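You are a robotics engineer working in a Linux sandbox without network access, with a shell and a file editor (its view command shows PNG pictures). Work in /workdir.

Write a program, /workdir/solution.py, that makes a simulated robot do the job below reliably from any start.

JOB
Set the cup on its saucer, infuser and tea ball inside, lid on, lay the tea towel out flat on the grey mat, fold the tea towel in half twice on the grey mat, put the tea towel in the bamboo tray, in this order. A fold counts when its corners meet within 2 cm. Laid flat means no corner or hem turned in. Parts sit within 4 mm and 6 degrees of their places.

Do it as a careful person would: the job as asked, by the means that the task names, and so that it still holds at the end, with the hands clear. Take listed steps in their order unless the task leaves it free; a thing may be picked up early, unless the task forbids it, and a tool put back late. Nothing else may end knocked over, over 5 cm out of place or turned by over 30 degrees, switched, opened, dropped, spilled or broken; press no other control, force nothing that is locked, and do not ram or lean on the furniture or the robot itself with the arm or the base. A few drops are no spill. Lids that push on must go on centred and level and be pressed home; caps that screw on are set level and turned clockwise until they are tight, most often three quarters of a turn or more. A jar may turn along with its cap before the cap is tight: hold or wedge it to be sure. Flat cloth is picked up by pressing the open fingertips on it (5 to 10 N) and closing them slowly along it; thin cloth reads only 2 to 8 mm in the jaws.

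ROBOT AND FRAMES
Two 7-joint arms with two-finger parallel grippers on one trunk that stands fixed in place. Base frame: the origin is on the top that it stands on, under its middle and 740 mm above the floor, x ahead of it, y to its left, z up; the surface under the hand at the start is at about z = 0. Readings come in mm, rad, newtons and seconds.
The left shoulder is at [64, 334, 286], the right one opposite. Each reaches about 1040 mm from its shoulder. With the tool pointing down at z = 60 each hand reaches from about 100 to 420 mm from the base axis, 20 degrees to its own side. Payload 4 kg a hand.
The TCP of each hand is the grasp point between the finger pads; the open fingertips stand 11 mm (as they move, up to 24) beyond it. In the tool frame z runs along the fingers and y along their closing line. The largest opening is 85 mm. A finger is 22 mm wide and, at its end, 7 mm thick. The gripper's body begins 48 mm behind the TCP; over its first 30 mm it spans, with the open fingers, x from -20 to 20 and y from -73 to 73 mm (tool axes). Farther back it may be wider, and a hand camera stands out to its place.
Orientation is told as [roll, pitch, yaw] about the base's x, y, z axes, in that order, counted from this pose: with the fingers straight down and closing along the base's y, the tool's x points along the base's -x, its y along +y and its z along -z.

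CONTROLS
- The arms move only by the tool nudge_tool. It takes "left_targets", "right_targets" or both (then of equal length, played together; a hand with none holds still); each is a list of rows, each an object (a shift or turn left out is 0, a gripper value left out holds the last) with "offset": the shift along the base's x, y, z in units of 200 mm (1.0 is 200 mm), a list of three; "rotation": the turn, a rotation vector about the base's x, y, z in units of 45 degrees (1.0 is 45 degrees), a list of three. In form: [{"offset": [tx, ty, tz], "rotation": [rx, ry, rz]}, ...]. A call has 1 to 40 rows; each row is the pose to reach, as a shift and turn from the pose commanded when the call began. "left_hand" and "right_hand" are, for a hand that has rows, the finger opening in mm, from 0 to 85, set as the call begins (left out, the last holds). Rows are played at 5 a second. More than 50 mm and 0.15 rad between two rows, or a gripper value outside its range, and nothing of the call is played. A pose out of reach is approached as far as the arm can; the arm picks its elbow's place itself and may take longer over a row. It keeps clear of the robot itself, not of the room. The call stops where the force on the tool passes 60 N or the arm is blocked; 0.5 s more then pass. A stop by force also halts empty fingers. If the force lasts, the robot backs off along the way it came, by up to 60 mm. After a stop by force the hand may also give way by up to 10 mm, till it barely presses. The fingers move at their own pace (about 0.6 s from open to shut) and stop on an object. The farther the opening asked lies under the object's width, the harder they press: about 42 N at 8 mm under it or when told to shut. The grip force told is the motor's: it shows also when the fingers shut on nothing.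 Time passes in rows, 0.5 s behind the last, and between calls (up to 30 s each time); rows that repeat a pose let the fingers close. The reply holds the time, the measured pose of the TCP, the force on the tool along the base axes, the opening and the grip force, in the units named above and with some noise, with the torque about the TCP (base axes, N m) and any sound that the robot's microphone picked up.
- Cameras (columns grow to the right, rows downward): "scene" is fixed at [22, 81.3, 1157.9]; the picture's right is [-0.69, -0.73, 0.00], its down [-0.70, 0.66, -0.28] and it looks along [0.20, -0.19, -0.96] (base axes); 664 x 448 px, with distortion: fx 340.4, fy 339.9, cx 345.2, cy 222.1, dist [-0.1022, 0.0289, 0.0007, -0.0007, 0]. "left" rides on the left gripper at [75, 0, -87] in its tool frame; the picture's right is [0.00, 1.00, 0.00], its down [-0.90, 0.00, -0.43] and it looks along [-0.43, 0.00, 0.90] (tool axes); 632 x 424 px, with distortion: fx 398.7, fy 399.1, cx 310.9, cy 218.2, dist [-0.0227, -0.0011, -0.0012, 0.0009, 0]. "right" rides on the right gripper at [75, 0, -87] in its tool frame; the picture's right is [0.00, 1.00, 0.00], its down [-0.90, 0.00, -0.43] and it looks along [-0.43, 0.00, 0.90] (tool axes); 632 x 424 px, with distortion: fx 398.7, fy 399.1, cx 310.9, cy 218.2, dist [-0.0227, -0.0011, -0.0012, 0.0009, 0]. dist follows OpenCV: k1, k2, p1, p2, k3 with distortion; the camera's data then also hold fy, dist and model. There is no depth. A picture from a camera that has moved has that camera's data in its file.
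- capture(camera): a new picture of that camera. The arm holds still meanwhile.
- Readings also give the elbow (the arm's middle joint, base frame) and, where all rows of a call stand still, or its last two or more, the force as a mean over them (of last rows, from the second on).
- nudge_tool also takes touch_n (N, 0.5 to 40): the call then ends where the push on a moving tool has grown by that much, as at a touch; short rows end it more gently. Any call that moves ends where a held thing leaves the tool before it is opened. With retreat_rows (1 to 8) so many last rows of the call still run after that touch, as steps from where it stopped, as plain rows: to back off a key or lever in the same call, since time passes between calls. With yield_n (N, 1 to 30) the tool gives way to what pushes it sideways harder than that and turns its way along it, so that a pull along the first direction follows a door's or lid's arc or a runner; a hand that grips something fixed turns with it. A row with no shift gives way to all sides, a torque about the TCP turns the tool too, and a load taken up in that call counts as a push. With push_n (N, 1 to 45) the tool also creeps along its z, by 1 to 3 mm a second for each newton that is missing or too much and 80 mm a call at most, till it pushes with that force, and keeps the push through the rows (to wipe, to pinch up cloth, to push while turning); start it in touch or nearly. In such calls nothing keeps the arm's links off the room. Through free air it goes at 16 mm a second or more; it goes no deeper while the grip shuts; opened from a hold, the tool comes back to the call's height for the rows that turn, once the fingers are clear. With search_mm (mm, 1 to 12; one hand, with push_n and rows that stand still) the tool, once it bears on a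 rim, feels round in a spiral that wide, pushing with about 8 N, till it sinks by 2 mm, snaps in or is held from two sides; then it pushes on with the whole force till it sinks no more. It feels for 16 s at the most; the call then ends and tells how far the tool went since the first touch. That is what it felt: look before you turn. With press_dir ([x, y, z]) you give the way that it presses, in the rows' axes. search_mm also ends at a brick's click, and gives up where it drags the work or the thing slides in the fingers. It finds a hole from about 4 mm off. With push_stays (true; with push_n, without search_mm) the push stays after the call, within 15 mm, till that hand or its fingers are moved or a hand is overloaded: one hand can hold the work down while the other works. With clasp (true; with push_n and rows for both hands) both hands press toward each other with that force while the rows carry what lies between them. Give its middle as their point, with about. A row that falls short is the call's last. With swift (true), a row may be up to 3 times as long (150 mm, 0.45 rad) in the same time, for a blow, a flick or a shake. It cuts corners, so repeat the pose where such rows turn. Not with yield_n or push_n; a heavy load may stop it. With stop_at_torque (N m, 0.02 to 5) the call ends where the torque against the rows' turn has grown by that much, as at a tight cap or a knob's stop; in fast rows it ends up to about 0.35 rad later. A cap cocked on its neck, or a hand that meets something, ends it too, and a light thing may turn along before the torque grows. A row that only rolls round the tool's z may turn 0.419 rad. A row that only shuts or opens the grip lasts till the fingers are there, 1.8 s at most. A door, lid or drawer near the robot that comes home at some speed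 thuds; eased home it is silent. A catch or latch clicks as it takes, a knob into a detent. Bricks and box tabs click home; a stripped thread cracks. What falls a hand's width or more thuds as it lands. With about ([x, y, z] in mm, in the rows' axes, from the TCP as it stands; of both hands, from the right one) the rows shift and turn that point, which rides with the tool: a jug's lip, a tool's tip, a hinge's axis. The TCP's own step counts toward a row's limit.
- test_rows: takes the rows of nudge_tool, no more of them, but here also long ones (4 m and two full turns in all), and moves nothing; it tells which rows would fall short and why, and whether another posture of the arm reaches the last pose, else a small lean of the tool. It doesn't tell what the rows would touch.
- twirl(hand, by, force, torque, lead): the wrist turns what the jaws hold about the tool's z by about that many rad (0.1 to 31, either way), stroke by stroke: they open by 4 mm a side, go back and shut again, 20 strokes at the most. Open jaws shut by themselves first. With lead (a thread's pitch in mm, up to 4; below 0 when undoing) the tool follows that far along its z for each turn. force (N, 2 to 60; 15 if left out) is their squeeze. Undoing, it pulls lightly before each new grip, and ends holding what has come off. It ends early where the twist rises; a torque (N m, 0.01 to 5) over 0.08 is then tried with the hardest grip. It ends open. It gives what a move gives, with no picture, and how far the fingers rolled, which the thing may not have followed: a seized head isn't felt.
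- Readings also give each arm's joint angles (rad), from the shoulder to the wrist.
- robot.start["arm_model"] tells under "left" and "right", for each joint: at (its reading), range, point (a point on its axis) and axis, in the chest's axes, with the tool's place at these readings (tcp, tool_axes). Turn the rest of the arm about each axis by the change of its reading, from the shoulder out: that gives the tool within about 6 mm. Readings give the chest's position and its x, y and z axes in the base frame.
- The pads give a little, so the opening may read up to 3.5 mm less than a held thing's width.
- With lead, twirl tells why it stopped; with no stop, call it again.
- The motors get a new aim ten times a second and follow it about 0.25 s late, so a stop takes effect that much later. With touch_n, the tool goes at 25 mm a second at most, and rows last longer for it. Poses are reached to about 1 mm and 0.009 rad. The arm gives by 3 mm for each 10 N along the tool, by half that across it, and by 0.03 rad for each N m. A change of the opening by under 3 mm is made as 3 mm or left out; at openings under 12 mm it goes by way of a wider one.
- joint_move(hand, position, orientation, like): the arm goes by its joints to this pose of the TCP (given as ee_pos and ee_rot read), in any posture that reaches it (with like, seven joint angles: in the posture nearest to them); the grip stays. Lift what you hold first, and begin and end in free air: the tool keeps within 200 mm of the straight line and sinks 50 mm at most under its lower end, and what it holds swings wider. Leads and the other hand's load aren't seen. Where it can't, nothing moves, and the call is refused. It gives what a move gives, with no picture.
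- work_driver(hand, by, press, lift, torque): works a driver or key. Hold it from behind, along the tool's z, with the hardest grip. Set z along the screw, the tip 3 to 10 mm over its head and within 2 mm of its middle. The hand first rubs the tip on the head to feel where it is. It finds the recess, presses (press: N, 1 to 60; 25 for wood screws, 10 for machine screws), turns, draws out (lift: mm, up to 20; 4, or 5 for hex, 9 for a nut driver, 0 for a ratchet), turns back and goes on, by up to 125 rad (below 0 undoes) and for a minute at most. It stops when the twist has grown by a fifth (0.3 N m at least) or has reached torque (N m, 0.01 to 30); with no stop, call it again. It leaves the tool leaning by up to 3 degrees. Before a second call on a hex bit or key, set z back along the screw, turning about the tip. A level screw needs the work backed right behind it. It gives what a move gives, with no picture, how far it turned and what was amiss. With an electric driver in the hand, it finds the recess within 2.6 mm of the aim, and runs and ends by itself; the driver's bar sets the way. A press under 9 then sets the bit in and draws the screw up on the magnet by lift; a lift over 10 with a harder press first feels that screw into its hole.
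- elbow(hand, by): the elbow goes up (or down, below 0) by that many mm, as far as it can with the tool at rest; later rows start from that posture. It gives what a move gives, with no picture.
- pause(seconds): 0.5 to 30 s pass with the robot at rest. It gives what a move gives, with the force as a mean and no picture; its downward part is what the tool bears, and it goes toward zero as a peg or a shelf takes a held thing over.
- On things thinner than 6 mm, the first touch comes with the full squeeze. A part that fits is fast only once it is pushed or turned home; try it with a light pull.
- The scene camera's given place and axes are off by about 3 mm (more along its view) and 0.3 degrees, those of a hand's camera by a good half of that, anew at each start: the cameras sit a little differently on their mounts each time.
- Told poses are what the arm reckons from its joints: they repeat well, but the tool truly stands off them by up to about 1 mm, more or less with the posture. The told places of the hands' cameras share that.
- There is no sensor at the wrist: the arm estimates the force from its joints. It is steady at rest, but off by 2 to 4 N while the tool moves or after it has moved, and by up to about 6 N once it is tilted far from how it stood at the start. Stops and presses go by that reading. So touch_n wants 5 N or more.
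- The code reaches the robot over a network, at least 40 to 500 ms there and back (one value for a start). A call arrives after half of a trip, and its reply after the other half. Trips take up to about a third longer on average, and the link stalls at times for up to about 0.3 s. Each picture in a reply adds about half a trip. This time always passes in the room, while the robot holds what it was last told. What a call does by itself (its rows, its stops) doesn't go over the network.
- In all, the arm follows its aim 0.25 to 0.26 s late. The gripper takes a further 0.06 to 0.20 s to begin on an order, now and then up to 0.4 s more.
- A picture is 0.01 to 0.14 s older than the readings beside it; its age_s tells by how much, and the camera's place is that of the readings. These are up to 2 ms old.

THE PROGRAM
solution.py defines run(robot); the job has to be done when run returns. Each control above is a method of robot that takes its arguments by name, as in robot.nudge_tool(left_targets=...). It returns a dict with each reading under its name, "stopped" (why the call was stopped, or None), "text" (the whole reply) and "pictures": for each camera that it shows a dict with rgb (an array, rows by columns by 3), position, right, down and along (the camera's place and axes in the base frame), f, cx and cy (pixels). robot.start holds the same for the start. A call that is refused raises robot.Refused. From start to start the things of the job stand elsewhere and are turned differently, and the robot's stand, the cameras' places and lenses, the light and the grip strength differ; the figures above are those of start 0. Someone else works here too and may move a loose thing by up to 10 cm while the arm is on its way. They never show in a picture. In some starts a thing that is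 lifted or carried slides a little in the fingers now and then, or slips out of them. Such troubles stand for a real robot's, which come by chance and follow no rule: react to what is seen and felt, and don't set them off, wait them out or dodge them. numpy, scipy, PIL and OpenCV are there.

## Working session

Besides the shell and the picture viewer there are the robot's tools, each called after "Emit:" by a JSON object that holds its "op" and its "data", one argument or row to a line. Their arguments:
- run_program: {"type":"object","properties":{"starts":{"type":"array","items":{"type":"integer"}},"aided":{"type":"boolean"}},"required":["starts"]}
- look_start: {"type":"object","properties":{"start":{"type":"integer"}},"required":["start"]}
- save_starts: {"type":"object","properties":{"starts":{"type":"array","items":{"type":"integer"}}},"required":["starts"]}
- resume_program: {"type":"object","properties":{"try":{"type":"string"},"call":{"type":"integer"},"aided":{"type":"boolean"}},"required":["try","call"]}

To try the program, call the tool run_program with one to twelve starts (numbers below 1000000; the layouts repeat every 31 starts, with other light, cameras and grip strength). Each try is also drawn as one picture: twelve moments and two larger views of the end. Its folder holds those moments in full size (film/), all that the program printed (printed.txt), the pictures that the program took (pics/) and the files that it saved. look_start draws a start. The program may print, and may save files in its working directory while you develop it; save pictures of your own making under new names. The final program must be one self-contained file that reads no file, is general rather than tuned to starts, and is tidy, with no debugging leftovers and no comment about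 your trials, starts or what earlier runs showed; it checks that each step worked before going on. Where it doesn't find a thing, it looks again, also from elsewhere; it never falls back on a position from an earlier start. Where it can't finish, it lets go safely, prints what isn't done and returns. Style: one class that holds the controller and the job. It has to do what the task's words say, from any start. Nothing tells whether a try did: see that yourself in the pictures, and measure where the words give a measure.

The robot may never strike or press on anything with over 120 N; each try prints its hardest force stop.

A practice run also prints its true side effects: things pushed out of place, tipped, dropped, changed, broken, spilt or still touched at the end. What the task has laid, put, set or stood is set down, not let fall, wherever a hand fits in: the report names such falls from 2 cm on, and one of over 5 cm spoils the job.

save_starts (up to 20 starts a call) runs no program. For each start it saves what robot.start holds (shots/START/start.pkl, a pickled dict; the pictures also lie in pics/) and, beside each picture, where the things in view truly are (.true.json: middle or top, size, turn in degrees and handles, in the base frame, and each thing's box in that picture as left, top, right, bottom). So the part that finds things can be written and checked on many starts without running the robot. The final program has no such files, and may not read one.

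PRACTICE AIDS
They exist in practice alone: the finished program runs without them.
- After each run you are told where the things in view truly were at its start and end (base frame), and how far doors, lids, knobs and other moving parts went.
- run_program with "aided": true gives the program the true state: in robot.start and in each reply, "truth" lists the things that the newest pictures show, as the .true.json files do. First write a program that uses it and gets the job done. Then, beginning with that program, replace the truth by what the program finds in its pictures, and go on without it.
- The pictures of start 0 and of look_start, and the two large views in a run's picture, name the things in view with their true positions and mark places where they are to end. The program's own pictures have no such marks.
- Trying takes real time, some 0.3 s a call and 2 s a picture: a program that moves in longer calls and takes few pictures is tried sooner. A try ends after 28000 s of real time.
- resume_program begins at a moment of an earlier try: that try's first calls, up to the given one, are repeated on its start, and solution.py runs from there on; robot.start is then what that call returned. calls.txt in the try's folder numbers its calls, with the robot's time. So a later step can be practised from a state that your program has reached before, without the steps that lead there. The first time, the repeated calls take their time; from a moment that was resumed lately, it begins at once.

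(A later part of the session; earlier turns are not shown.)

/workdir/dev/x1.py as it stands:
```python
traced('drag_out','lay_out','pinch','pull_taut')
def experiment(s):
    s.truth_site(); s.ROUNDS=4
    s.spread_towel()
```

```bash
cd /workdir; ls; ls dev; wc -l dev/p_*.py dev/harness.py dev/x1.py; cat dev/mk.sh; cat dev/p_head.py dev/p_geom.py
```

```text
__pycache__
dev
pics
runs
shots
solution.py
start0
cam.py
e1.py
e2.py
e3.py
e4.py
e5.py
fake.py
harness.py
last.sh
lib0.py
lib1.py
lib2.py
mk.sh
o.png
p_cloth.py
p_clothvis.py
p_geom.py
p_head.py
pics.py
s0.png
s12.png
s24.png
sheet.py
site_truth.py
t_corner.py
truths.pkl
vis.py
x1.py
  254 dev/p_cloth.py
   67 dev/p_clothvis.py
  226 dev/p_geom.py
   39 dev/p_head.py
   65 dev/harness.py
    4 dev/x1.py
  655 total
cd /workdir/dev; cat p_head.py p_geom.py p_clothvis.py p_cloth.py $(ls p_more*.py 2>/dev/null) harness.py site_truth.py $1 > ../solution.py; python3 -m py_compile ../solution.py; date
"""Assemble a tea cup on its saucer, then spread, fold and put away a tea towel.

Lengths are in mm and angles in degrees, in the robot's base frame. A hand's pose
is the vector [x, y, z, yaw, pitch, roll] of its shut fingertips: pitch leans the
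fingers toward the azimuth yaw (away from the hand camera) and roll leans them
along their closing line.
"""
import cv2
import numpy as np
from scipy.spatial.transform import Rotation

HANDS = ("left", "right")
UP = np.array([0.0, 0.0, 1.0])

# The robot.
TOOL_DOWN = np.diag([-1.0, 1.0, -1.0])
TIP = 24.0                      # shut fingertips beyond the TCP
WRIST = 334.0                   # wrist joint behind the fingertips
UPPER_ARM, FOREARM = 421.0, 314.0
CAMERA_PLACE = np.array([75.0, 0.0, -87.0 - TIP])
CAMERA_AXIS = np.array([-0.43, 0.0, 0.903])
OPEN = 85.0

# The towel: its sides, and where along a side the first white stripe runs.
LONG, SHORT = 360.0, 300.0
STRIPE = 0.08


class Trouble(Exception):
    """A step did not work out."""


class TeaService:
    """The controller and the job."""

    def __init__(self, robot):
        self.robot = robot
        self.state = robot.start
        self.shoulder = {"left": np.array([60.0, 330.0, 286.0]), "right": np.array([60.0, -330.0, 286.0])}

    # ------------------------------------------------------------------ geometry

    @staticmethod
    def azimuth(d):
        return np.degrees(np.arctan2(d[1], d[0]))

    @staticmethod
    def heading(angle):
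        return np.array([np.cos(np.radians(angle)), np.sin(np.radians(angle)), 0.0])

    @staticmethod
    def unit(d):
        return d / max(np.linalg.norm(d), 1e-9)

    @staticmethod
    def cross(a, b):
        return a[..., 0] * b[..., 1] - a[..., 1] * b[..., 0]

    @staticmethod
    def gap(a, b):
        """Distance seen from above."""
        return np.hypot(a[..., 0] - b[..., 0], a[..., 1] - b[..., 1])

    @staticmethod
    def axes(pose):
        """The tool's axes, as columns."""
        turn = Rotation.from_euler("z", pose[3], degrees=True)
        lean = Rotation.from_rotvec([pose[5], -pose[4], 0.0], degrees=True)
        return (turn * lean).as_matrix() @ TOOL_DOWN

    @staticmethod
    def fingers(pose):
        """The direction in which the fingers point, for one pose or many."""
        yaw, pitch, roll = np.radians(pose[..., 3]), np.radians(pose[..., 4]), np.radians(pose[..., 5])
        lean = np.hypot(pitch, roll)
        k = np.sinc(lean / np.pi)
        return np.stack([k * (pitch * np.cos(yaw) - roll * np.sin(yaw)),
                         k * (pitch * np.sin(yaw) + roll * np.cos(yaw)), -np.cos(lean)], -1)

    def bearing(self, hand, point):
        return self.azimuth(point[:3] - self.shoulder[hand])

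    def twist(self, hand, pose):
        """Yaw counted from the arm's own direction; the wrist has its stops at 0 and 360."""
        return pose[3] - self.bearing(hand, pose)

    def make_pose(self, hand, point, yaw, pitch=0.0, roll=0.0):
        bearing = self.bearing(hand, point)
        return np.array([*point[:3], bearing + (yaw - bearing) % 360, pitch, roll])

    def in_reach(self, hand, pose):
        """Whether elbow and wrist stay inside their ranges, for one pose or many."""
        along = self.fingers(pose)
        wrist = pose[..., :3] - WRIST * along - self.shoulder[hand]
        span, out = np.linalg.norm(wrist, axis=-1), np.hypot(wrist[..., 0], wrist[..., 1])
        bend = np.arccos(np.clip((FOREARM ** 2 + span ** 2 - UPPER_ARM ** 2) / (2 * FOREARM * span), -1, 1))
        slope = np.arctan2(wrist[..., 2], out) - bend
        outward = (wrist[..., :2] * along[..., :2]).sum(-1) / out
        straightness = outward * np.cos(slope) + along[..., 2] * np.sin(slope)
        return (span > 266) & (span < 710) & (straightness > np.cos(np.radians(108)))

    def eased(self, hand, pose):
        """The pose, turned and leaned as little as it takes to bring it into reach."""
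        pose = pose.copy()
        pose[3] = self.bearing(hand, pose) + np.clip(self.twist(hand, pose), 22, 338)
        outward = self.heading(-self.twist(hand, pose))[:2]
        leans = np.arange(0, 80, 0.5)
        tries = np.tile(pose, (2 * len(leans), 1))
        tries[:, 4:] += np.stack([leans, -leans], 1).reshape(-1, 1) * outward
        return tries[np.argmax(self.in_reach(hand, tries))]

    @staticmethod
    def shifted(pose, shift):
        return pose + np.r_[shift, 0.0, 0.0, 0.0]

    # -------------------------------------------------------------------- motion

    def command(self, name, **arguments):
        reply = getattr(self.robot, name)(**arguments)
        if "left_ee_pos" in reply:
            self.state = reply
        return reply

    def pose(self, hand):
        turn = Rotation.from_euler("xyz", self.state[hand + "_ee_rot"])
        x, y, z, w = turn.as_quat()
        yaw = 2 * np.degrees(np.arctan2(z, w))
        lean = (Rotation.from_euler("z", -yaw, degrees=True) * turn).as_rotvec(degrees=True)
        tip = np.array(self.state[hand + "_ee_pos"]) - TIP * turn.apply(UP)
        return self.make_pose(hand, tip, yaw, -lean[1], lean[0])

    def width(self, hand):
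        return self.state[hand + "_gripper_width"]

    def rows_through(self, paths, step, rigid):
        """Poses, one for each row and hand, that lead through the given waypoints in step."""
        rows = {hand: [self.pose(hand)] for hand in paths}
        for leg in range(max(len(path) for path in paths.values())):
            ends = {hand: path[min(leg, len(path) - 1)] for hand, path in paths.items()}
            if not rigid:
                ends = {hand: self.eased(hand, end) for hand, end in ends.items()}
            count = 1
            while True:
                pieces, worst = {}, 0.0
                for hand, end in ends.items():
                    piece = list(np.linspace(rows[hand][-1], end, count + 1))
                    if not rigid:
                        piece[1:-1] = [self.eased(hand, pose) for pose in piece[1:-1]]
                    change = np.diff(piece, axis=0)
                    tcp = np.array(piece)[:, :3] - TIP * self.fingers(np.array(piece))
                    turn = np.hypot(np.abs(change[:, 3]), np.linalg.norm(change[:, 4:], axis=1))
                    worst = max(worst, np.linalg.norm(np.diff(tcp, axis=0), axis=1).max() / step, turn.max() / 7.8)
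                    pieces[hand] = piece[1:]
                if worst <= 1:
                    break
                if count > 150:
                    raise Trouble("no smooth way for the arm")
                count = max(count + 1, int(count * min(worst, 8)))
            for hand, piece in pieces.items():
                rows[hand] += piece
        return rows

    def move(self, paths, step=47.0, opening=None, hold=0, rigid=False, **options):
        """Lead each hand through its waypoints. Returns why the move was stopped, if it was.

        Unless rigid is set, a hand may lean a little to keep within reach.
        """
        paths = {hand: list(np.atleast_2d(path)) for hand, path in paths.items()}
        rows = {hand: poses + poses[-1:] * hold for hand, poses in self.rows_through(paths, step, rigid).items()}
        for first in range(0, max(len(poses) for poses in rows.values()) - 1, 40):
            arguments, goals = dict(options), {}
            for hand, poses in rows.items():
                frames = [self.axes(pose) for pose in poses[first:first + 41]]
                tcps = [pose[:3] - TIP * frame[:, 2] for pose, frame in zip(poses[first:], frames)]
                arguments[hand + "_targets"] = [
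                    {"offset": ((tcp - tcps[0]) / 200).tolist(),
                     "rotation": (Rotation.from_matrix(frame @ frames[0].T).as_rotvec(degrees=True) / 45).tolist()}
                    for tcp, frame in zip(tcps[1:], frames[1:])]
                goals[hand] = poses[first + len(frames) - 1]
                if opening is not None:
                    arguments[hand + "_hand"] = float(opening)
            stopped = self.command("nudge_tool", **arguments)["stopped"]
            if stopped:
                return stopped
            if "push_n" not in options and any(
                    np.linalg.norm(self.pose(hand)[:3] - goal[:3]) > 12 for hand, goal in goals.items()):
                return "fell short"
        return None

    def go(self, paths, **options):
        """A move that has to arrive."""
        stopped = self.move(paths, **options)
        if stopped:
            raise Trouble(stopped)

    def grip(self, hands, opening, **options):
        self.move({hand: self.pose(hand) for hand in hands}, opening=opening, rigid=True, **options)

    def raised(self, hand, height):
        """The hand's present pose, but at least that high."""
        pose = self.pose(hand)
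        pose[2] = max(pose[2], height)
        return pose

    # ------------------------------------------------------------------- cameras

    def capture(self, camera):
        return self.command("capture", camera=camera)["pictures"][camera]

    @staticmethod
    def project(picture, points):
        """Pixel places of points of the base frame."""
        ray = points - picture["position"]
        depth = np.maximum(ray @ picture["along"], 1e-3)
        x = np.clip(ray @ picture["right"] / depth, -1.5, 1.5)
        y = np.clip(ray @ picture["down"] / depth, -1.5, 1.5)
        k1, k2, p1, p2, k3 = picture.get("dist", np.zeros(5))
        r2 = x * x + y * y
        radial = 1 + r2 * (k1 + r2 * (k2 + r2 * k3))
        column = picture["f"] * (x * radial + 2 * p1 * x * y + p2 * (r2 + 2 * x * x)) + picture["cx"]
        row = picture.get("fy", picture["f"]) * (y * radial + p1 * (r2 + 2 * y * y) + 2 * p2 * x * y) + picture["cy"]
        return np.stack([column, row], -1)

    @staticmethod
    def sample(image, places):
        places = places.astype(np.float32)
        return cv2.remap(image, places[..., 0], places[..., 1], cv2.INTER_LINEAR)

    def top_view(self, picture, centre, half, scale=1.0):
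        """The level plane through centre, as seen from above, and which part of it the picture shows.

        Returns the image, the mask and the place of the image's first pixel; columns run along x
        and rows along y, scale mm each.
        """
        origin = np.asarray(centre, float) - [half, half, 0]
        count = int(2 * half / scale)
        x, y = np.meshgrid(*[np.arange(0, count + 4, 4) * scale] * 2)
        coarse = self.project(picture, origin + np.stack([x, y, 0 * x], -1)).astype(np.float32)
        pixels = self.sample(coarse, np.stack(np.meshgrid(*[np.arange(count) / 4] * 2), -1))
        seen = np.zeros(picture["rgb"].shape[:2], np.uint8)
        seen[2:-2, 2:-2] = 1
        for outline in picture.get("fingers", []):
            cv2.fillConvexPoly(seen, outline, 0)
        return self.sample(picture["rgb"], pixels), self.sample(seen, pixels) > 0, origin

    def hand_picture(self, hand):
        """A picture of the hand's camera, with the outlines of the fingers in it."""
        picture = dict(self.capture(hand))
        pose, inner = self.pose(hand), self.width(hand) / 2 - 1
        tips = -13 * (self.width(hand) / OPEN) ** 3 + 2
        solid = np.array([[x, y, z] for x in (-13, 13)
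                          for y, z in ((inner, tips), (inner + 11, tips), (inner, -65), (inner + 55, -65))])
        picture["fingers"] = [
            cv2.convexHull(self.project(picture, pose[:3] + (solid * [1, side, 1]) @ self.axes(pose).T).astype(np.int32))
            for side in (1, -1)]
        return picture

    def view_pose(self, hand, point, yaw, distance, pitch=-20.0):
        """A pose from which the point shows in the middle of the picture's unhidden part."""
        pose = self.make_pose(hand, point, yaw, pitch)
        sight = self.unit(CAMERA_AXIS + [0.17, 0.0, 0.08])
        for _ in range(8):
            pose[:3] = point - self.axes(pose) @ (CAMERA_PLACE + distance * sight)
            pose = self.eased(hand, pose)
        return pose
```

```bash
cd /workdir; cat dev/p_clothvis.py; cat dev/harness.py dev/x1.py dev/site_truth.py
```

```text
    # ---------------------------------------------------------- seeing the towel

    def see_towel(self, picture, around, height=2.0):
        """Outline and corners of the towel in a picture, or None."""
        image, seen, origin = self.top_view(picture, [around[0], around[1], height], 400)
        image = cv2.GaussianBlur(image.astype(np.float32), (0, 0), 0.8)
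        hue = np.log((image[..., 2] + 10) / (image[..., 0] + 10)) * seen
        if (hue > 0.33).sum() < 400:
            return None
        blue = np.clip((hue - np.median(hue[hue > 0.33]) + 0.5) / 0.4, 0, 1) * seen
        mask = cv2.morphologyEx((blue > 0.35).astype(np.uint8), cv2.MORPH_OPEN, np.ones((3, 3)))
        mask = cv2.morphologyEx(mask, cv2.MORPH_CLOSE, cv2.getStructuringElement(cv2.MORPH_ELLIPSE, (15, 15)))
        ring = max(cv2.findContours(mask, cv2.RETR_EXTERNAL, cv2.CHAIN_APPROX_NONE)[0], key=cv2.contourArea)
        area = cv2.contourArea(ring, True)
        if abs(area) < 600:
            return None
        ring = ring[::int(np.sign(area)), 0].astype(float)
        ring = np.r_[ring, ring[:1]]
        walked = np.r_[0, np.cumsum(np.linalg.norm(np.diff(ring, axis=0), axis=1))]
        ring = np.stack([np.interp(np.arange(walked[-1]), walked, ring[:, k]) for k in (0, 1)], 1)
        clear = self.sample(cv2.erode(seen.astype(np.uint8), np.ones((9, 9))), ring[None])[0] > 0
        towel = {"outline": np.c_[ring + origin[:2], np.zeros(len(ring))], "area": abs(area), "whole": clear.all(),
                 "blue": blue, "origin": origin}
        towel["centre"] = towel["outline"].mean(0)
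        towel["tips"] = [self.describe_tip(towel, index) for index in self.tip_indices(towel["outline"]) if clear[index]]
        return towel

    def tip_indices(self, outline):
        """Where an anticlockwise outline, one point a mm, comes to a point."""
        ahead, behind = np.roll(outline, -20, 0) - outline, np.roll(outline, 20, 0) - outline
        angle = np.degrees(np.arctan2(self.cross(ahead, behind), (ahead * behind).sum(1))) % 360
        sharpest = np.min([np.roll(angle, k) for k in range(-10, 11)], 0)
        return np.flatnonzero((angle < 135) & (angle == sharpest))

    def describe_tip(self, towel, index):
        """A point of the outline, with a score for how well the stripes there fit a corner of the towel.

        "long_way" tells in which direction (+1 or -1) the outline follows the long hem from it.
        """
        outline = towel["outline"]
        sides = [self.unit(outline[(index + 20 * way) % len(outline)] - outline[index]) for way in (1, -1)]
        tip = {"index": index, "point": outline[index], "sides": sides, "score": 0.0, "long_way": 1}
        a, b = np.meshgrid(np.arange(2.0, 46), np.arange(2.0, 42))
        stripes = np.maximum(np.clip(4.0 - np.abs(a + 0.5 - STRIPE * LONG), 0, 2),
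                             np.clip(3.6 - np.abs(b + 0.5 - STRIPE * SHORT), 0, 2))
        for span in (22, 42):
            hems = []
            for way in (1, -1):
                points = outline[(index + way * np.arange(4, span)) % len(outline)]
                middle = points.mean(0)
                along = np.linalg.svd(points - middle, full_matrices=False)[2][0]
                hems.append((middle, along * np.sign(along @ (middle - outline[index])),
                             np.abs(self.cross(points - middle, along)).max()))
            (first, ahead, bow), (second, behind, other_bow) = hems
            if self.cross(ahead, behind) < 0.88 or max(bow, other_bow) > 2.5:
                continue
            point = first + ahead * self.cross(second - first, behind) / self.cross(ahead, behind)
            if self.gap(point, outline[index]) > 6:
                continue
            for long_way, long, short in ((1, ahead, behind), (-1, behind, ahead)):
                places = point - towel["origin"] + a[..., None] * long + b[..., None] * short
                white = 1 - self.sample(towel["blue"], places)
                score = np.corrcoef(white.ravel(), stripes.ravel())[0, 1] if white.std() > 0.01 else 0.0
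                if score > tip["score"]:
                    tip.update(point=point, sides=[ahead, behind], score=score, long_way=long_way)
        return tip


import time, os, pickle, traceback
np.set_printoptions(suppress=True, precision=1, linewidth=200)
_LOG = open('log.txt', 'w')
def log(*a): print(*a, file=_LOG, flush=True)
_Q = np.sqrt(.5)
def UV(p): return np.array([_Q*(p[0]-p[1]), _Q*(p[0]+p[1]), p[2]])
def WW(u, v, z=0): return np.array([_Q*(u+v), _Q*(v-u), z])
class Dev(TeaService):
    def __init__(s, robot):
        s.n = 0; s.tr = robot.start.get('truth'); s.k = 0; s.things = {}; s.T0=time.time()
        s.note_truth(robot.start)
        super().__init__(robot)
        if 'left_ee_pos' not in s.state: s.command('pause', seconds=.5)
    def note_truth(s, r):
        for x in r.get('truth') or []: s.things[x['name']] = x
    def command(s, name, **k):
        t = time.time(); r = super().command(name, **k); s.n += 1; s.note_truth(r)
        if name == 'capture':
            x = s.things.get('tea towel')
            log(f'#{s.n} cap', k['camera'], *([[UV(c).round().astype(int).tolist() for c in x['own_corners']], x['lies_open'], x['top_z']] if x and r.get('truth') else []))
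        else:
            ex = [l[:70] for l in r['text'].split('\n') if not l.startswith(('left', 'right', 'chest', 'time'))]
            hs = [h for h in HANDS if h+'_targets' in k]
            log(f"#{s.n} t={r.get('time_s')}", name if name!='nudge_tool' else '', *[f"{h[0].upper()}{UV(s.pose(h))} tw{s.twist(h,s.pose(h)):.0f} {s.pose(h)[4:].round()} w{s.width(h)} F{np.array(r[h+'_wrist_force'])}" for h in hs], *ex)
        return r
    def move(s, *a, **k):
        r = super().move(*a, **k)
        if r == 'fell short': log('   FELL SHORT', {h: UV(np.atleast_2d(p)[-1]) for h, p in a[0].items()}, {h: s.state[h+'_joint angles'] for h in a[0]})
        return r
    def see_towel(s, picture, around, *a, **k):
        t = super().see_towel(picture, around, *a, **k); s.k += 1
        if t:
            im, seen, org = s.top_view(picture, [t['centre'][0], t['centre'][1], 2], 270)
            im = im[:, :, ::-1].copy(); im[~seen] //= 2
            px = lambda p: tuple((p-org)[:2].round().astype(int).tolist())
            x = s.things.get('tea towel'); cs = np.array(x['own_corners']) if x else np.zeros((0, 3))
            for c in cs: cv2.circle(im, px(c), 6, (0, 0, 255), 1)
            im = im[::-1].copy()
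            for tip in t['tips']:
                q = px(tip['point']); q = (q[0], im.shape[0]-1-q[1]); cv2.circle(im, q, 2, (0, 255, 0), -1)
                if tip['score'] > .35: cv2.putText(im, f"{tip['score']:.2f}", q, 0, .6, (0, 255, 255), 2)
            cv2.imwrite(f'v{s.k:02d}_{s.n}.png', im)
            pickle.dump(dict(picture=picture, around=around, cs=cs, open=x and x['lies_open']), open(f'v{s.k:02d}_{s.n}.pkl', 'wb'))
            log('   seen', s.k, 'whole', t['whole'], 'area %.3f' % (t['area']/LONG/SHORT), [(UV(p['point'])[:2].round().astype(int).tolist(), round(float(p['score']), 2)) for p in t['tips'] if p['score'] > .35])
        return t
    def truth_site(s):
        T = [x for x in pickle.load(open('/workdir/dev/truths.pkl', 'rb'))[int(os.getcwd().split('start')[-1]) % 31]]
        c, a, d = site_from_truth(T)
        s.site = np.r_[c, 0.]; s.across = s.heading(a); s.along = s.heading(a+90); log('site', UV(s.site), a, d)
def traced(*names):
    for n in names:
        def wrap(f, n=n):
            def g(s, *a, **k):
                log('>>', n, *[x for x in a if isinstance(x, (str, int, float))]); r = f(s, *a, **k)
                if isinstance(r, (bool, float, np.floating, np.bool_)): log('<<', n, r)
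                return r
            return g
        if hasattr(Dev, n): setattr(Dev, n, wrap(getattr(Dev, n)))
def run(robot):
    s = Dev(robot)
    try: experiment(s)
    except Exception: log(traceback.format_exc()); print('EXC', traceback.format_exc()[-300:])
    log('real', round(time.time()-s.T0))
traced('drag_out','lay_out','pinch','pull_taut')
def experiment(s):
    s.truth_site(); s.ROUNDS=4
    s.spread_towel()
def site_from_truth(things):
    T={x['name']:x for x in things}
    G=2.; X,Y=np.meshgrid(np.arange(-200,900,G),np.arange(-800,400,G))
    def box(c,yaw,a,b):
        t=np.radians(yaw); x=(X-c[0])*np.cos(t)+(Y-c[1])*np.sin(t); y=-(X-c[0])*np.sin(t)+(Y-c[1])*np.cos(t)
        return (abs(x)<a/2)&(abs(y)<b/2)
    free=box(T['grey mat']['top'],135,860,556)&~box(T['bamboo tray']['centre'],T['bamboo tray']['yaw'],240,240)
    c=np.mean([T[n]['centre'] for n in('tall tea cup','tea ball')],0)
    free&=~box(c,T['tall tea cup']['yaw'],200,200)
    s=T['wooden saucer']['centre']; free&=np.hypot(X-s[0],Y-s[1])>52; free&=np.hypot(X-60,Y+330)>105
    D=cv2.distanceTransform(free.astype(np.uint8),cv2.DIST_L2,5)*G
    best=None
    t=np.linspace(-1,1,19)
    E=np.r_[np.c_[t,t*0+1],np.c_[t,t*0-1],np.c_[t*0+1,t],np.c_[t*0-1,t]]*[150,180]
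    for a in range(-45,-29,5):
        u=np.array([np.cos(np.radians(a)),np.sin(np.radians(a))]); v=np.array([-u[1],u[0]])
        C=np.stack(np.meshgrid(np.arange(250,430,4.),np.arange(-280,-60,4.)),-1).reshape(-1,2)
        P=C[:,None]+E[:,:1]*u+E[:,1:]*v
        d=D[((P[...,1]+800)/G).astype(int),((P[...,0]+200)/G).astype(int)]
        sc=-np.exp(-d/12).mean(1); k=sc.argmax()
        if best is None or sc[k]>best[0]: best=(sc[k],C[k],a,d[k].min())
    return best[1:]
```

```bash
cd /workdir; cat dev/p_cloth.py
```

```text
    # -------------------------------------------------------- handling the towel

    def site_point(self, across, along, height=0.0):
        """A point given from the middle of the towel's site; across leads from the left hand to the right."""
        return self.site + across * self.across + along * self.along + height * UP

    def rest_pose(self, hand):
        """Where a hand waits, out of the other's way and sight."""
        point = self.site_point(-240, 210, 300) if hand == "left" else self.site_point(330, -150, 300)
        return self.make_pose(hand, point, self.bearing(hand, point) + 180)

    def retire(self, hand):
        return [self.raised(hand, 150), self.rest_pose(hand)]

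    def survey_towel(self, around, wide):
        """Look at the whole towel; wide is the direction in which it should spread most."""
        distance = 500.0
        for attempt in range(4):
            hand = "right" if self.gap(around, self.shoulder["left"]) > 680 or attempt == 3 else "left"
            other = HANDS[hand == "left"]
            views = [self.view_pose(hand, around, self.azimuth(wide) + side, distance) for side in (90, -90)]
            view = min(views, key=lambda pose: abs(self.twist(hand, pose) - 180) + abs(pose[3] - self.pose(hand)[3]))
            self.move({hand: [self.raised(hand, 150), view], other: self.retire(other)}, opening=OPEN)
            towel = self.see_towel(self.hand_picture(hand), around)
            if towel and towel["whole"]:
                return towel
            towel = towel or self.see_towel(self.capture("scene"), around)
            if towel:
                outline = towel["outline"]
                wide = np.linalg.svd(outline - towel["centre"], full_matrices=False)[2][0]
                around = (outline.min(0) + outline.max(0)) / 2
            distance += 30
        if not towel:
            raise Trouble("the towel is not to be seen")
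        return towel

    def pinch_pose(self, hand, point, closing, turn=0.0):
        """A pose with both fingertips on the table at the point, or None.

        closing is the direction of the closing line, turn the change of yaw that is to follow.
        """
        best = None
        for side in (90, -90):
            for pitch in sorted(range(-36, 37, 3), key=abs):
                pose = self.make_pose(hand, point * [1, 1, 0], self.azimuth(closing) + side, pitch)
                pose[2] = 11 * np.sin(np.radians(abs(pitch)))
                twist = self.twist(hand, pose)
                if 25 < twist < 335 and self.in_reach(hand, pose):
                    cost = 3 * abs(pitch) + abs(twist + turn / 2 - 180) + 3 * max(0, abs(twist + turn - 180) - 130)
                    if best is None or cost < best[0]:
                        best = cost, pose
                    break

    def pinch(self, poses, opening):
        """Press the open fingertips on the cloth and shut them. Returns whether all hands hold it."""
        paths = {hand: [self.shifted(pose, 90 * UP), self.shifted(pose, 8 * UP)] for hand, pose in poses.items()}
        for hand in HANDS:
            paths.setdefault(hand, [self.rest_pose(hand)])
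        self.go(paths, opening=opening)
        for hand, pose in poses.items():
            self.move({hand: self.shifted(pose, -10 * UP)}, step=5, rigid=True, touch_n=6)
            self.grip([hand], 0, hold=1, push_n=8)
            if not self.holds_cloth(hand):
                return False
        return True

    def holds_cloth(self, hand):
        return 0.7 < self.width(hand) < 25

    def let_go(self, hands, opening=40):
        self.grip(hands, opening)
        self.move({hand: self.shifted(self.pose(hand), 60 * UP) for hand in hands})

    def hem_from(self, towel, tip, way):
        """Follow the outline from a corner for as long as it can be that corner's hem.

        Returns the farthest pointed place on that stretch and how straight the way there is.
        """
        outline, full = towel["outline"], LONG if way == tip["long_way"] else SHORT
        found = None
        for other in towel["tips"]:
            steps = (other["index"] - tip["index"]) * way % len(outline)
            length = self.gap(other["point"], tip["point"])
            if not 190 < length < full + 12 or steps > 1.25 * full:
                continue
            stretch = outline[(tip["index"] + way * np.arange(steps)) % len(outline)]
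            direction = (other["point"] - tip["point"]) / length
            bow = np.abs(self.cross(stretch - tip["point"], direction)).max()
            if bow < 45 and direction @ tip["sides"][way < 0] > 0.8:
                merit = length + 100 * (other["score"] > self.SURE)
                if found is None or merit > found[0]:
                    found = merit, other, bow
        return found and found[1:]

    SURE = 0.6

    def corner_grip(self, tip, side):
        """Where, and along which line, to pinch a tip whose side of that number is the hem to be held."""
        hem, other = tip["sides"][side], tip["sides"][1 - side]
        inward = self.unit(other - (other @ hem) * hem)
        if tip["score"] > self.SURE:
            return tip["point"] + 15 * hem + 19 * inward, inward
        return tip["point"] + 22 * self.unit(hem + other), inward

    def pair_choices(self, towel):
        """Pairs of tips worth stretching between the hands, as (merit, hem length, grips)."""
        sure = [tip for tip in towel["tips"] if tip["score"] > self.SURE]
        pairs = []
        for tip in sure:
            for way in (1, -1):
                hem = self.hem_from(towel, tip, way)
                if hem:
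                    other, bow = hem
                    full = LONG if way == tip["long_way"] else SHORT
                    merit = 4 + 2.5 * (other["score"] > self.SURE) + 3 * (full == SHORT)
                    merit -= bow / 30 + (full - self.gap(tip["point"], other["point"])) / 50
                    pairs.append((merit, full, [self.corner_grip(tip, way < 0), self.corner_grip(other, way > 0)]))
            for other in sure:
                apart = other["point"] - tip["point"]
                if other["index"] > tip["index"] and np.linalg.norm(apart) > 170:
                    sides = [int(np.argmax([side @ toward for side in corner["sides"]]))
                             for corner, toward in ((tip, apart), (other, -apart))]
                    pairs.append((2 - np.linalg.norm(apart) / 300, LONG,
                                  [self.corner_grip(tip, sides[0]), self.corner_grip(other, sides[1])]))
        return pairs

    def stretch_direction(self, length):
        """From the left hand to the right, while a hem of that length is being laid down."""
        return self.across if length < (LONG + SHORT) / 2 else -self.along

    def best_pair(self, towel):
        """The best two-handed hold that both arms can take, as (hem length, poses), or None."""
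        choices = []
        for merit, length, grips in self.pair_choices(towel):
            grips = sorted(grips, key=lambda grip: -grip[0][1] + 0.3 * grip[0][0])
            turn = self.azimuth(self.stretch_direction(length)) - self.azimuth(grips[1][0] - grips[0][0])
            poses = {hand: self.pinch_pose(hand, *grip, turn) for hand, grip in zip(HANDS, grips)}
            if all(pose is not None for pose in poses.values()):
                choices.append((merit + 0.002 * (grips[0][0] + grips[1][0]) @ self.along, length, poses))
        return max(choices, key=lambda choice: choice[0])[1:] if choices else None

    def pair_path(self, stations):
        """Waypoints for both hands from (middle, direction from left to right, width) stations.

        Each hand turns along with the line between the two.
        """
        poses = {hand: self.pose(hand) for hand in HANDS}
        start = self.azimuth(poses["right"] - poses["left"])
        paths = {hand: [] for hand in HANDS}
        for middle, direction, width in stations:
            turn = (self.azimuth(direction) - start + 180) % 360 - 180
            for hand, side in zip(HANDS, (-0.5, 0.5)):
                paths[hand].append(np.r_[middle + side * width * direction, poses[hand][3] + turn, 0.0, 0.0])
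        return paths

    def pair_station(self):
        left, right = self.pose("left")[:3], self.pose("right")[:3]
        return (left + right) / 2, self.unit((right - left) * [1, 1, 0]), self.gap(left, right)

    def carry_pair(self, middle, direction):
        """Lift what both hands hold and bring it to hang there."""
        start, first, width = self.pair_station()
        turn = (self.azimuth(direction) - self.azimuth(first) + 180) % 360 - 180
        start[2] = max(start[2], 220)
        shares = np.linspace(0, 1, 2 + int(abs(turn) / 30))
        self.go(self.pair_path([(start + (middle - start) * share, self.heading(self.azimuth(first) + turn * share),
                                 width - 6) for share in shares]))

    def pull_taut(self):
        """Move the hands apart until the cloth between them pulls; returns their distance."""
        middle, direction, _ = self.pair_station()
        self.move(self.pair_path([(middle, direction, np.hypot(LONG, SHORT))]), step=3.5, touch_n=5)
        return self.pair_station()[2]

    def lay_out(self, length):
        """Stretch the hem that both hands hold and draw the towel down onto its site."""
        def hanging_place(hem):
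            if hem < (LONG + SHORT) / 2:
                return self.site_point(0, 200, LONG + 15)
            return self.site_point(-100, 15, LONG + 15)

        self.carry_pair(hanging_place(length), self.stretch_direction(length))
        width = self.pull_taut()
        if not all(self.holds_cloth(hand) for hand in HANDS):
            raise Trouble("the towel slipped")
        length = SHORT if width < SHORT - 5 else LONG
        direction = self.stretch_direction(length)
        if direction @ self.pair_station()[1] < 0.9:
            self.carry_pair(hanging_place(length), direction)
        if length == SHORT:
            places = [self.site_point(0, 200, LONG), self.site_point(0, -120, 25), self.site_point(0, -165, 5)]
        else:
            places = [self.site_point(-130, 15, SHORT + 10), self.site_point(130, 15, 25), self.site_point(145, 15, 5)]
        self.go(self.pair_path([(place, direction, width - 8) for place in places]))
        self.let_go(HANDS)

    def drag_out(self, towel):
        """Lift the towel by one tip, shake it loose and draw it out lengthwise over the mat."""
        choices = []
        for tip in towel["tips"]:
            inward = self.unit(tip["sides"][0] + tip["sides"][1])
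            merit = 2 * (tip["score"] > self.SURE) + self.gap(tip["point"], towel["centre"]) / 100
            for hand in HANDS:
                pose = self.pinch_pose(hand, tip["point"] + 24 * inward, inward)
                if pose is not None:
                    choices.append((merit + 0.3 * (hand == "right") + self.random.uniform(0, 0.5), hand, pose))
        if not choices:
            raise Trouble("no part of the towel is in reach")
        _, hand, pose = max(choices, key=lambda choice: choice[0])
        if not self.pinch({hand: pose}, 50):
            self.let_go([hand])
            return pose[:3]

        def at(across, along, height):
            return np.r_[self.site_point(across, along, height), pose[3], 0.0, 0.0]

        start, end = ((-70, 60), (260, -170)) if hand == "right" else ((150, -160), (-110, 170))
        self.go({hand: [self.raised(hand, 280), at(30, 0, 490)]})
        self.move({hand: [at(30, 0, 370), at(30, 0, 490)] * 3}, step=145, swift=True)
        self.go({hand: [at(*start, 470), at(*np.add(start, np.subtract(end, start) * 0.9), 30), at(*end, 8)]})
        self.let_go([hand], 50)
        return self.site_point(*np.add(end, np.subtract(start, end) * 0.48))

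    def flat_corners(self, towel):
        """The four corners if the towel lies flat and open, else None."""
        corners = [tip for tip in towel["tips"] if tip["score"] > 0.5]
        if len(corners) != 4 or towel["area"] < 0.965 * LONG * SHORT:
            return None
        return np.array([tip["point"] for tip in corners])

    def spread_towel(self):
        self.random = np.random.default_rng(0)
        towel = self.see_towel(self.robot.start["pictures"]["right"], self.pose("right"))
        around, wide = towel["centre"], np.linalg.svd(towel["outline"] - towel["centre"], full_matrices=False)[2][0]
        for _ in range(self.ROUNDS):
            towel = self.survey_towel(around, wide)
            if self.flat_corners(towel) is not None:
                return towel
            around, wide = self.site, self.along
            try:
                pair = self.best_pair(towel)
                if pair is None:
                    around = self.drag_out(towel)
                    wide = self.across - 0.9 * self.along
                elif self.pinch(pair[1], 38):
                    self.lay_out(pair[0])
                else:
                    self.let_go(HANDS)
            except Trouble as trouble:
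                print("trouble", trouble)
                self.let_go(HANDS)
        return self.survey_towel(around, wide)
```

```bash
cd /workdir; bash dev/mk.sh x1.py; cat dev/pics.py dev/last.sh dev/sheet.py; cat dev/fake.py | head -80
```

```text
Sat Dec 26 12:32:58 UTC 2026
import sys,glob
from sheet import sheet
run=sys.argv[1]; 
d=glob.glob(f'/workdir/runs/{run}*')[0]
fs=sorted(glob.glob(d+'/pics/*.png'))
sel=sys.argv[2] if len(sys.argv)>2 else 'all'
if sel=='all': fs=[f for f in fs if '/000_' not in f]
elif sel in('left','right','scene'): fs=[f for f in fs if '/000_' not in f and sel in f]
elif '-' in sel:
    a,b=map(int,sel.split('-')); fs=[f for f in fs if a<=int(f.split('/')[-1][:3])<=b]
else: fs=[f for n in sel.split(',') for f in fs if int(f.split('/')[-1][:3])==int(n)]
cols=int(sys.argv[3]) if len(sys.argv)>3 else 3
sc=float(sys.argv[4]) if len(sys.argv)>4 else 1.0
sheet(fs,'/workdir/dev/o.png',cols,sc,[f.split('/')[-1][:-4] for f in fs])
cd /workdir/dev; date; d=$(ls -d ../runs/* | tail -1); echo $d; grep -v "${1:-XXXX}" $d/log.txt | cut -c1-${4:-130}; python3 pics.py $(basename $d) all ${2:-3} ${3:-0.8}
import cv2, numpy as np, sys
def sheet(files, out, cols=4, scale=1.0, labels=None):
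    ims=[cv2.imread(f) if isinstance(f,str) else f for f in files]
    ims=[cv2.resize(i,None,fx=scale,fy=scale,interpolation=cv2.INTER_AREA if scale<1 else cv2.INTER_CUBIC) for i in ims]
    h=max(i.shape[0] for i in ims); w=max(i.shape[1] for i in ims)
    rows=(len(ims)+cols-1)//cols
    S=np.zeros((rows*h,cols*w,3),np.uint8)
    for k,i in enumerate(ims):
        i=i.copy()
        if labels: cv2.putText(i,str(labels[k]),(4,18),0,0.6,(0,255,255),2)
        S[k//cols*h:k//cols*h+i.shape[0],k%cols*w:k%cols*w+i.shape[1]]=i
    cv2.imwrite(out,S)
# kinematic stand-in for catching plain coding errors
import numpy as np, pickle, sys, os, importlib.util
from scipy.spatial.transform import Rotation as R
class Fake:
    class Refused(Exception): pass
    def __init__(s,i):
        s.start=pickle.load(open(f'/workdir/shots/{i}/start.pkl','rb')); s.s=dict(s.start); s.t=0
    def nudge_tool(s,**k):
        s.s=dict(s.s); n=0
        for h in('left','right'):
            rows=k.get(h+'_targets')
            if not rows: continue
            assert len(rows)<=40; n=len(rows); lim=3 if k.get('swift') else 1
            p=np.zeros(3); r=R.identity()
            for row in rows:
                q=np.array(row['offset'])*200; t=R.from_rotvec(np.array(row['rotation'])*np.pi/4)
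                assert np.linalg.norm(q-p)<=50*lim,np.linalg.norm(q-p); assert (t*r.inv()).magnitude()<=.15*lim,(t*r.inv()).magnitude()
                p,r=q,t
            s.s[h+'_ee_pos']=list(s.s[h+'_ee_pos']+p); s.s[h+'_ee_rot']=list((r*R.from_euler('xyz',s.s[h+'_ee_rot'])).as_euler('xyz'))
            if h+'_hand' in k: s.s[h+'_gripper_width']=max(2.4,k[h+'_hand'])
        s.t+=n*.2+.8; s.s['time_s']=round(s.t,1); return s.s
    def pause(s,**k): return s.s
    def capture(s,camera):
        return dict(text='',pictures={camera:s.start['pictures']['right' if camera!='scene' else camera]})
if __name__=='__main__':
    os.makedirs('/tmp/f_start0',exist_ok=True); os.chdir('/tmp/f_start0')
    sp=importlib.util.spec_from_file_location('sol','/workdir/solution.py'); m=importlib.util.module_from_spec(sp); sp.loader.exec_module(m)
    m.run(Fake(int(sys.argv[1])))
```

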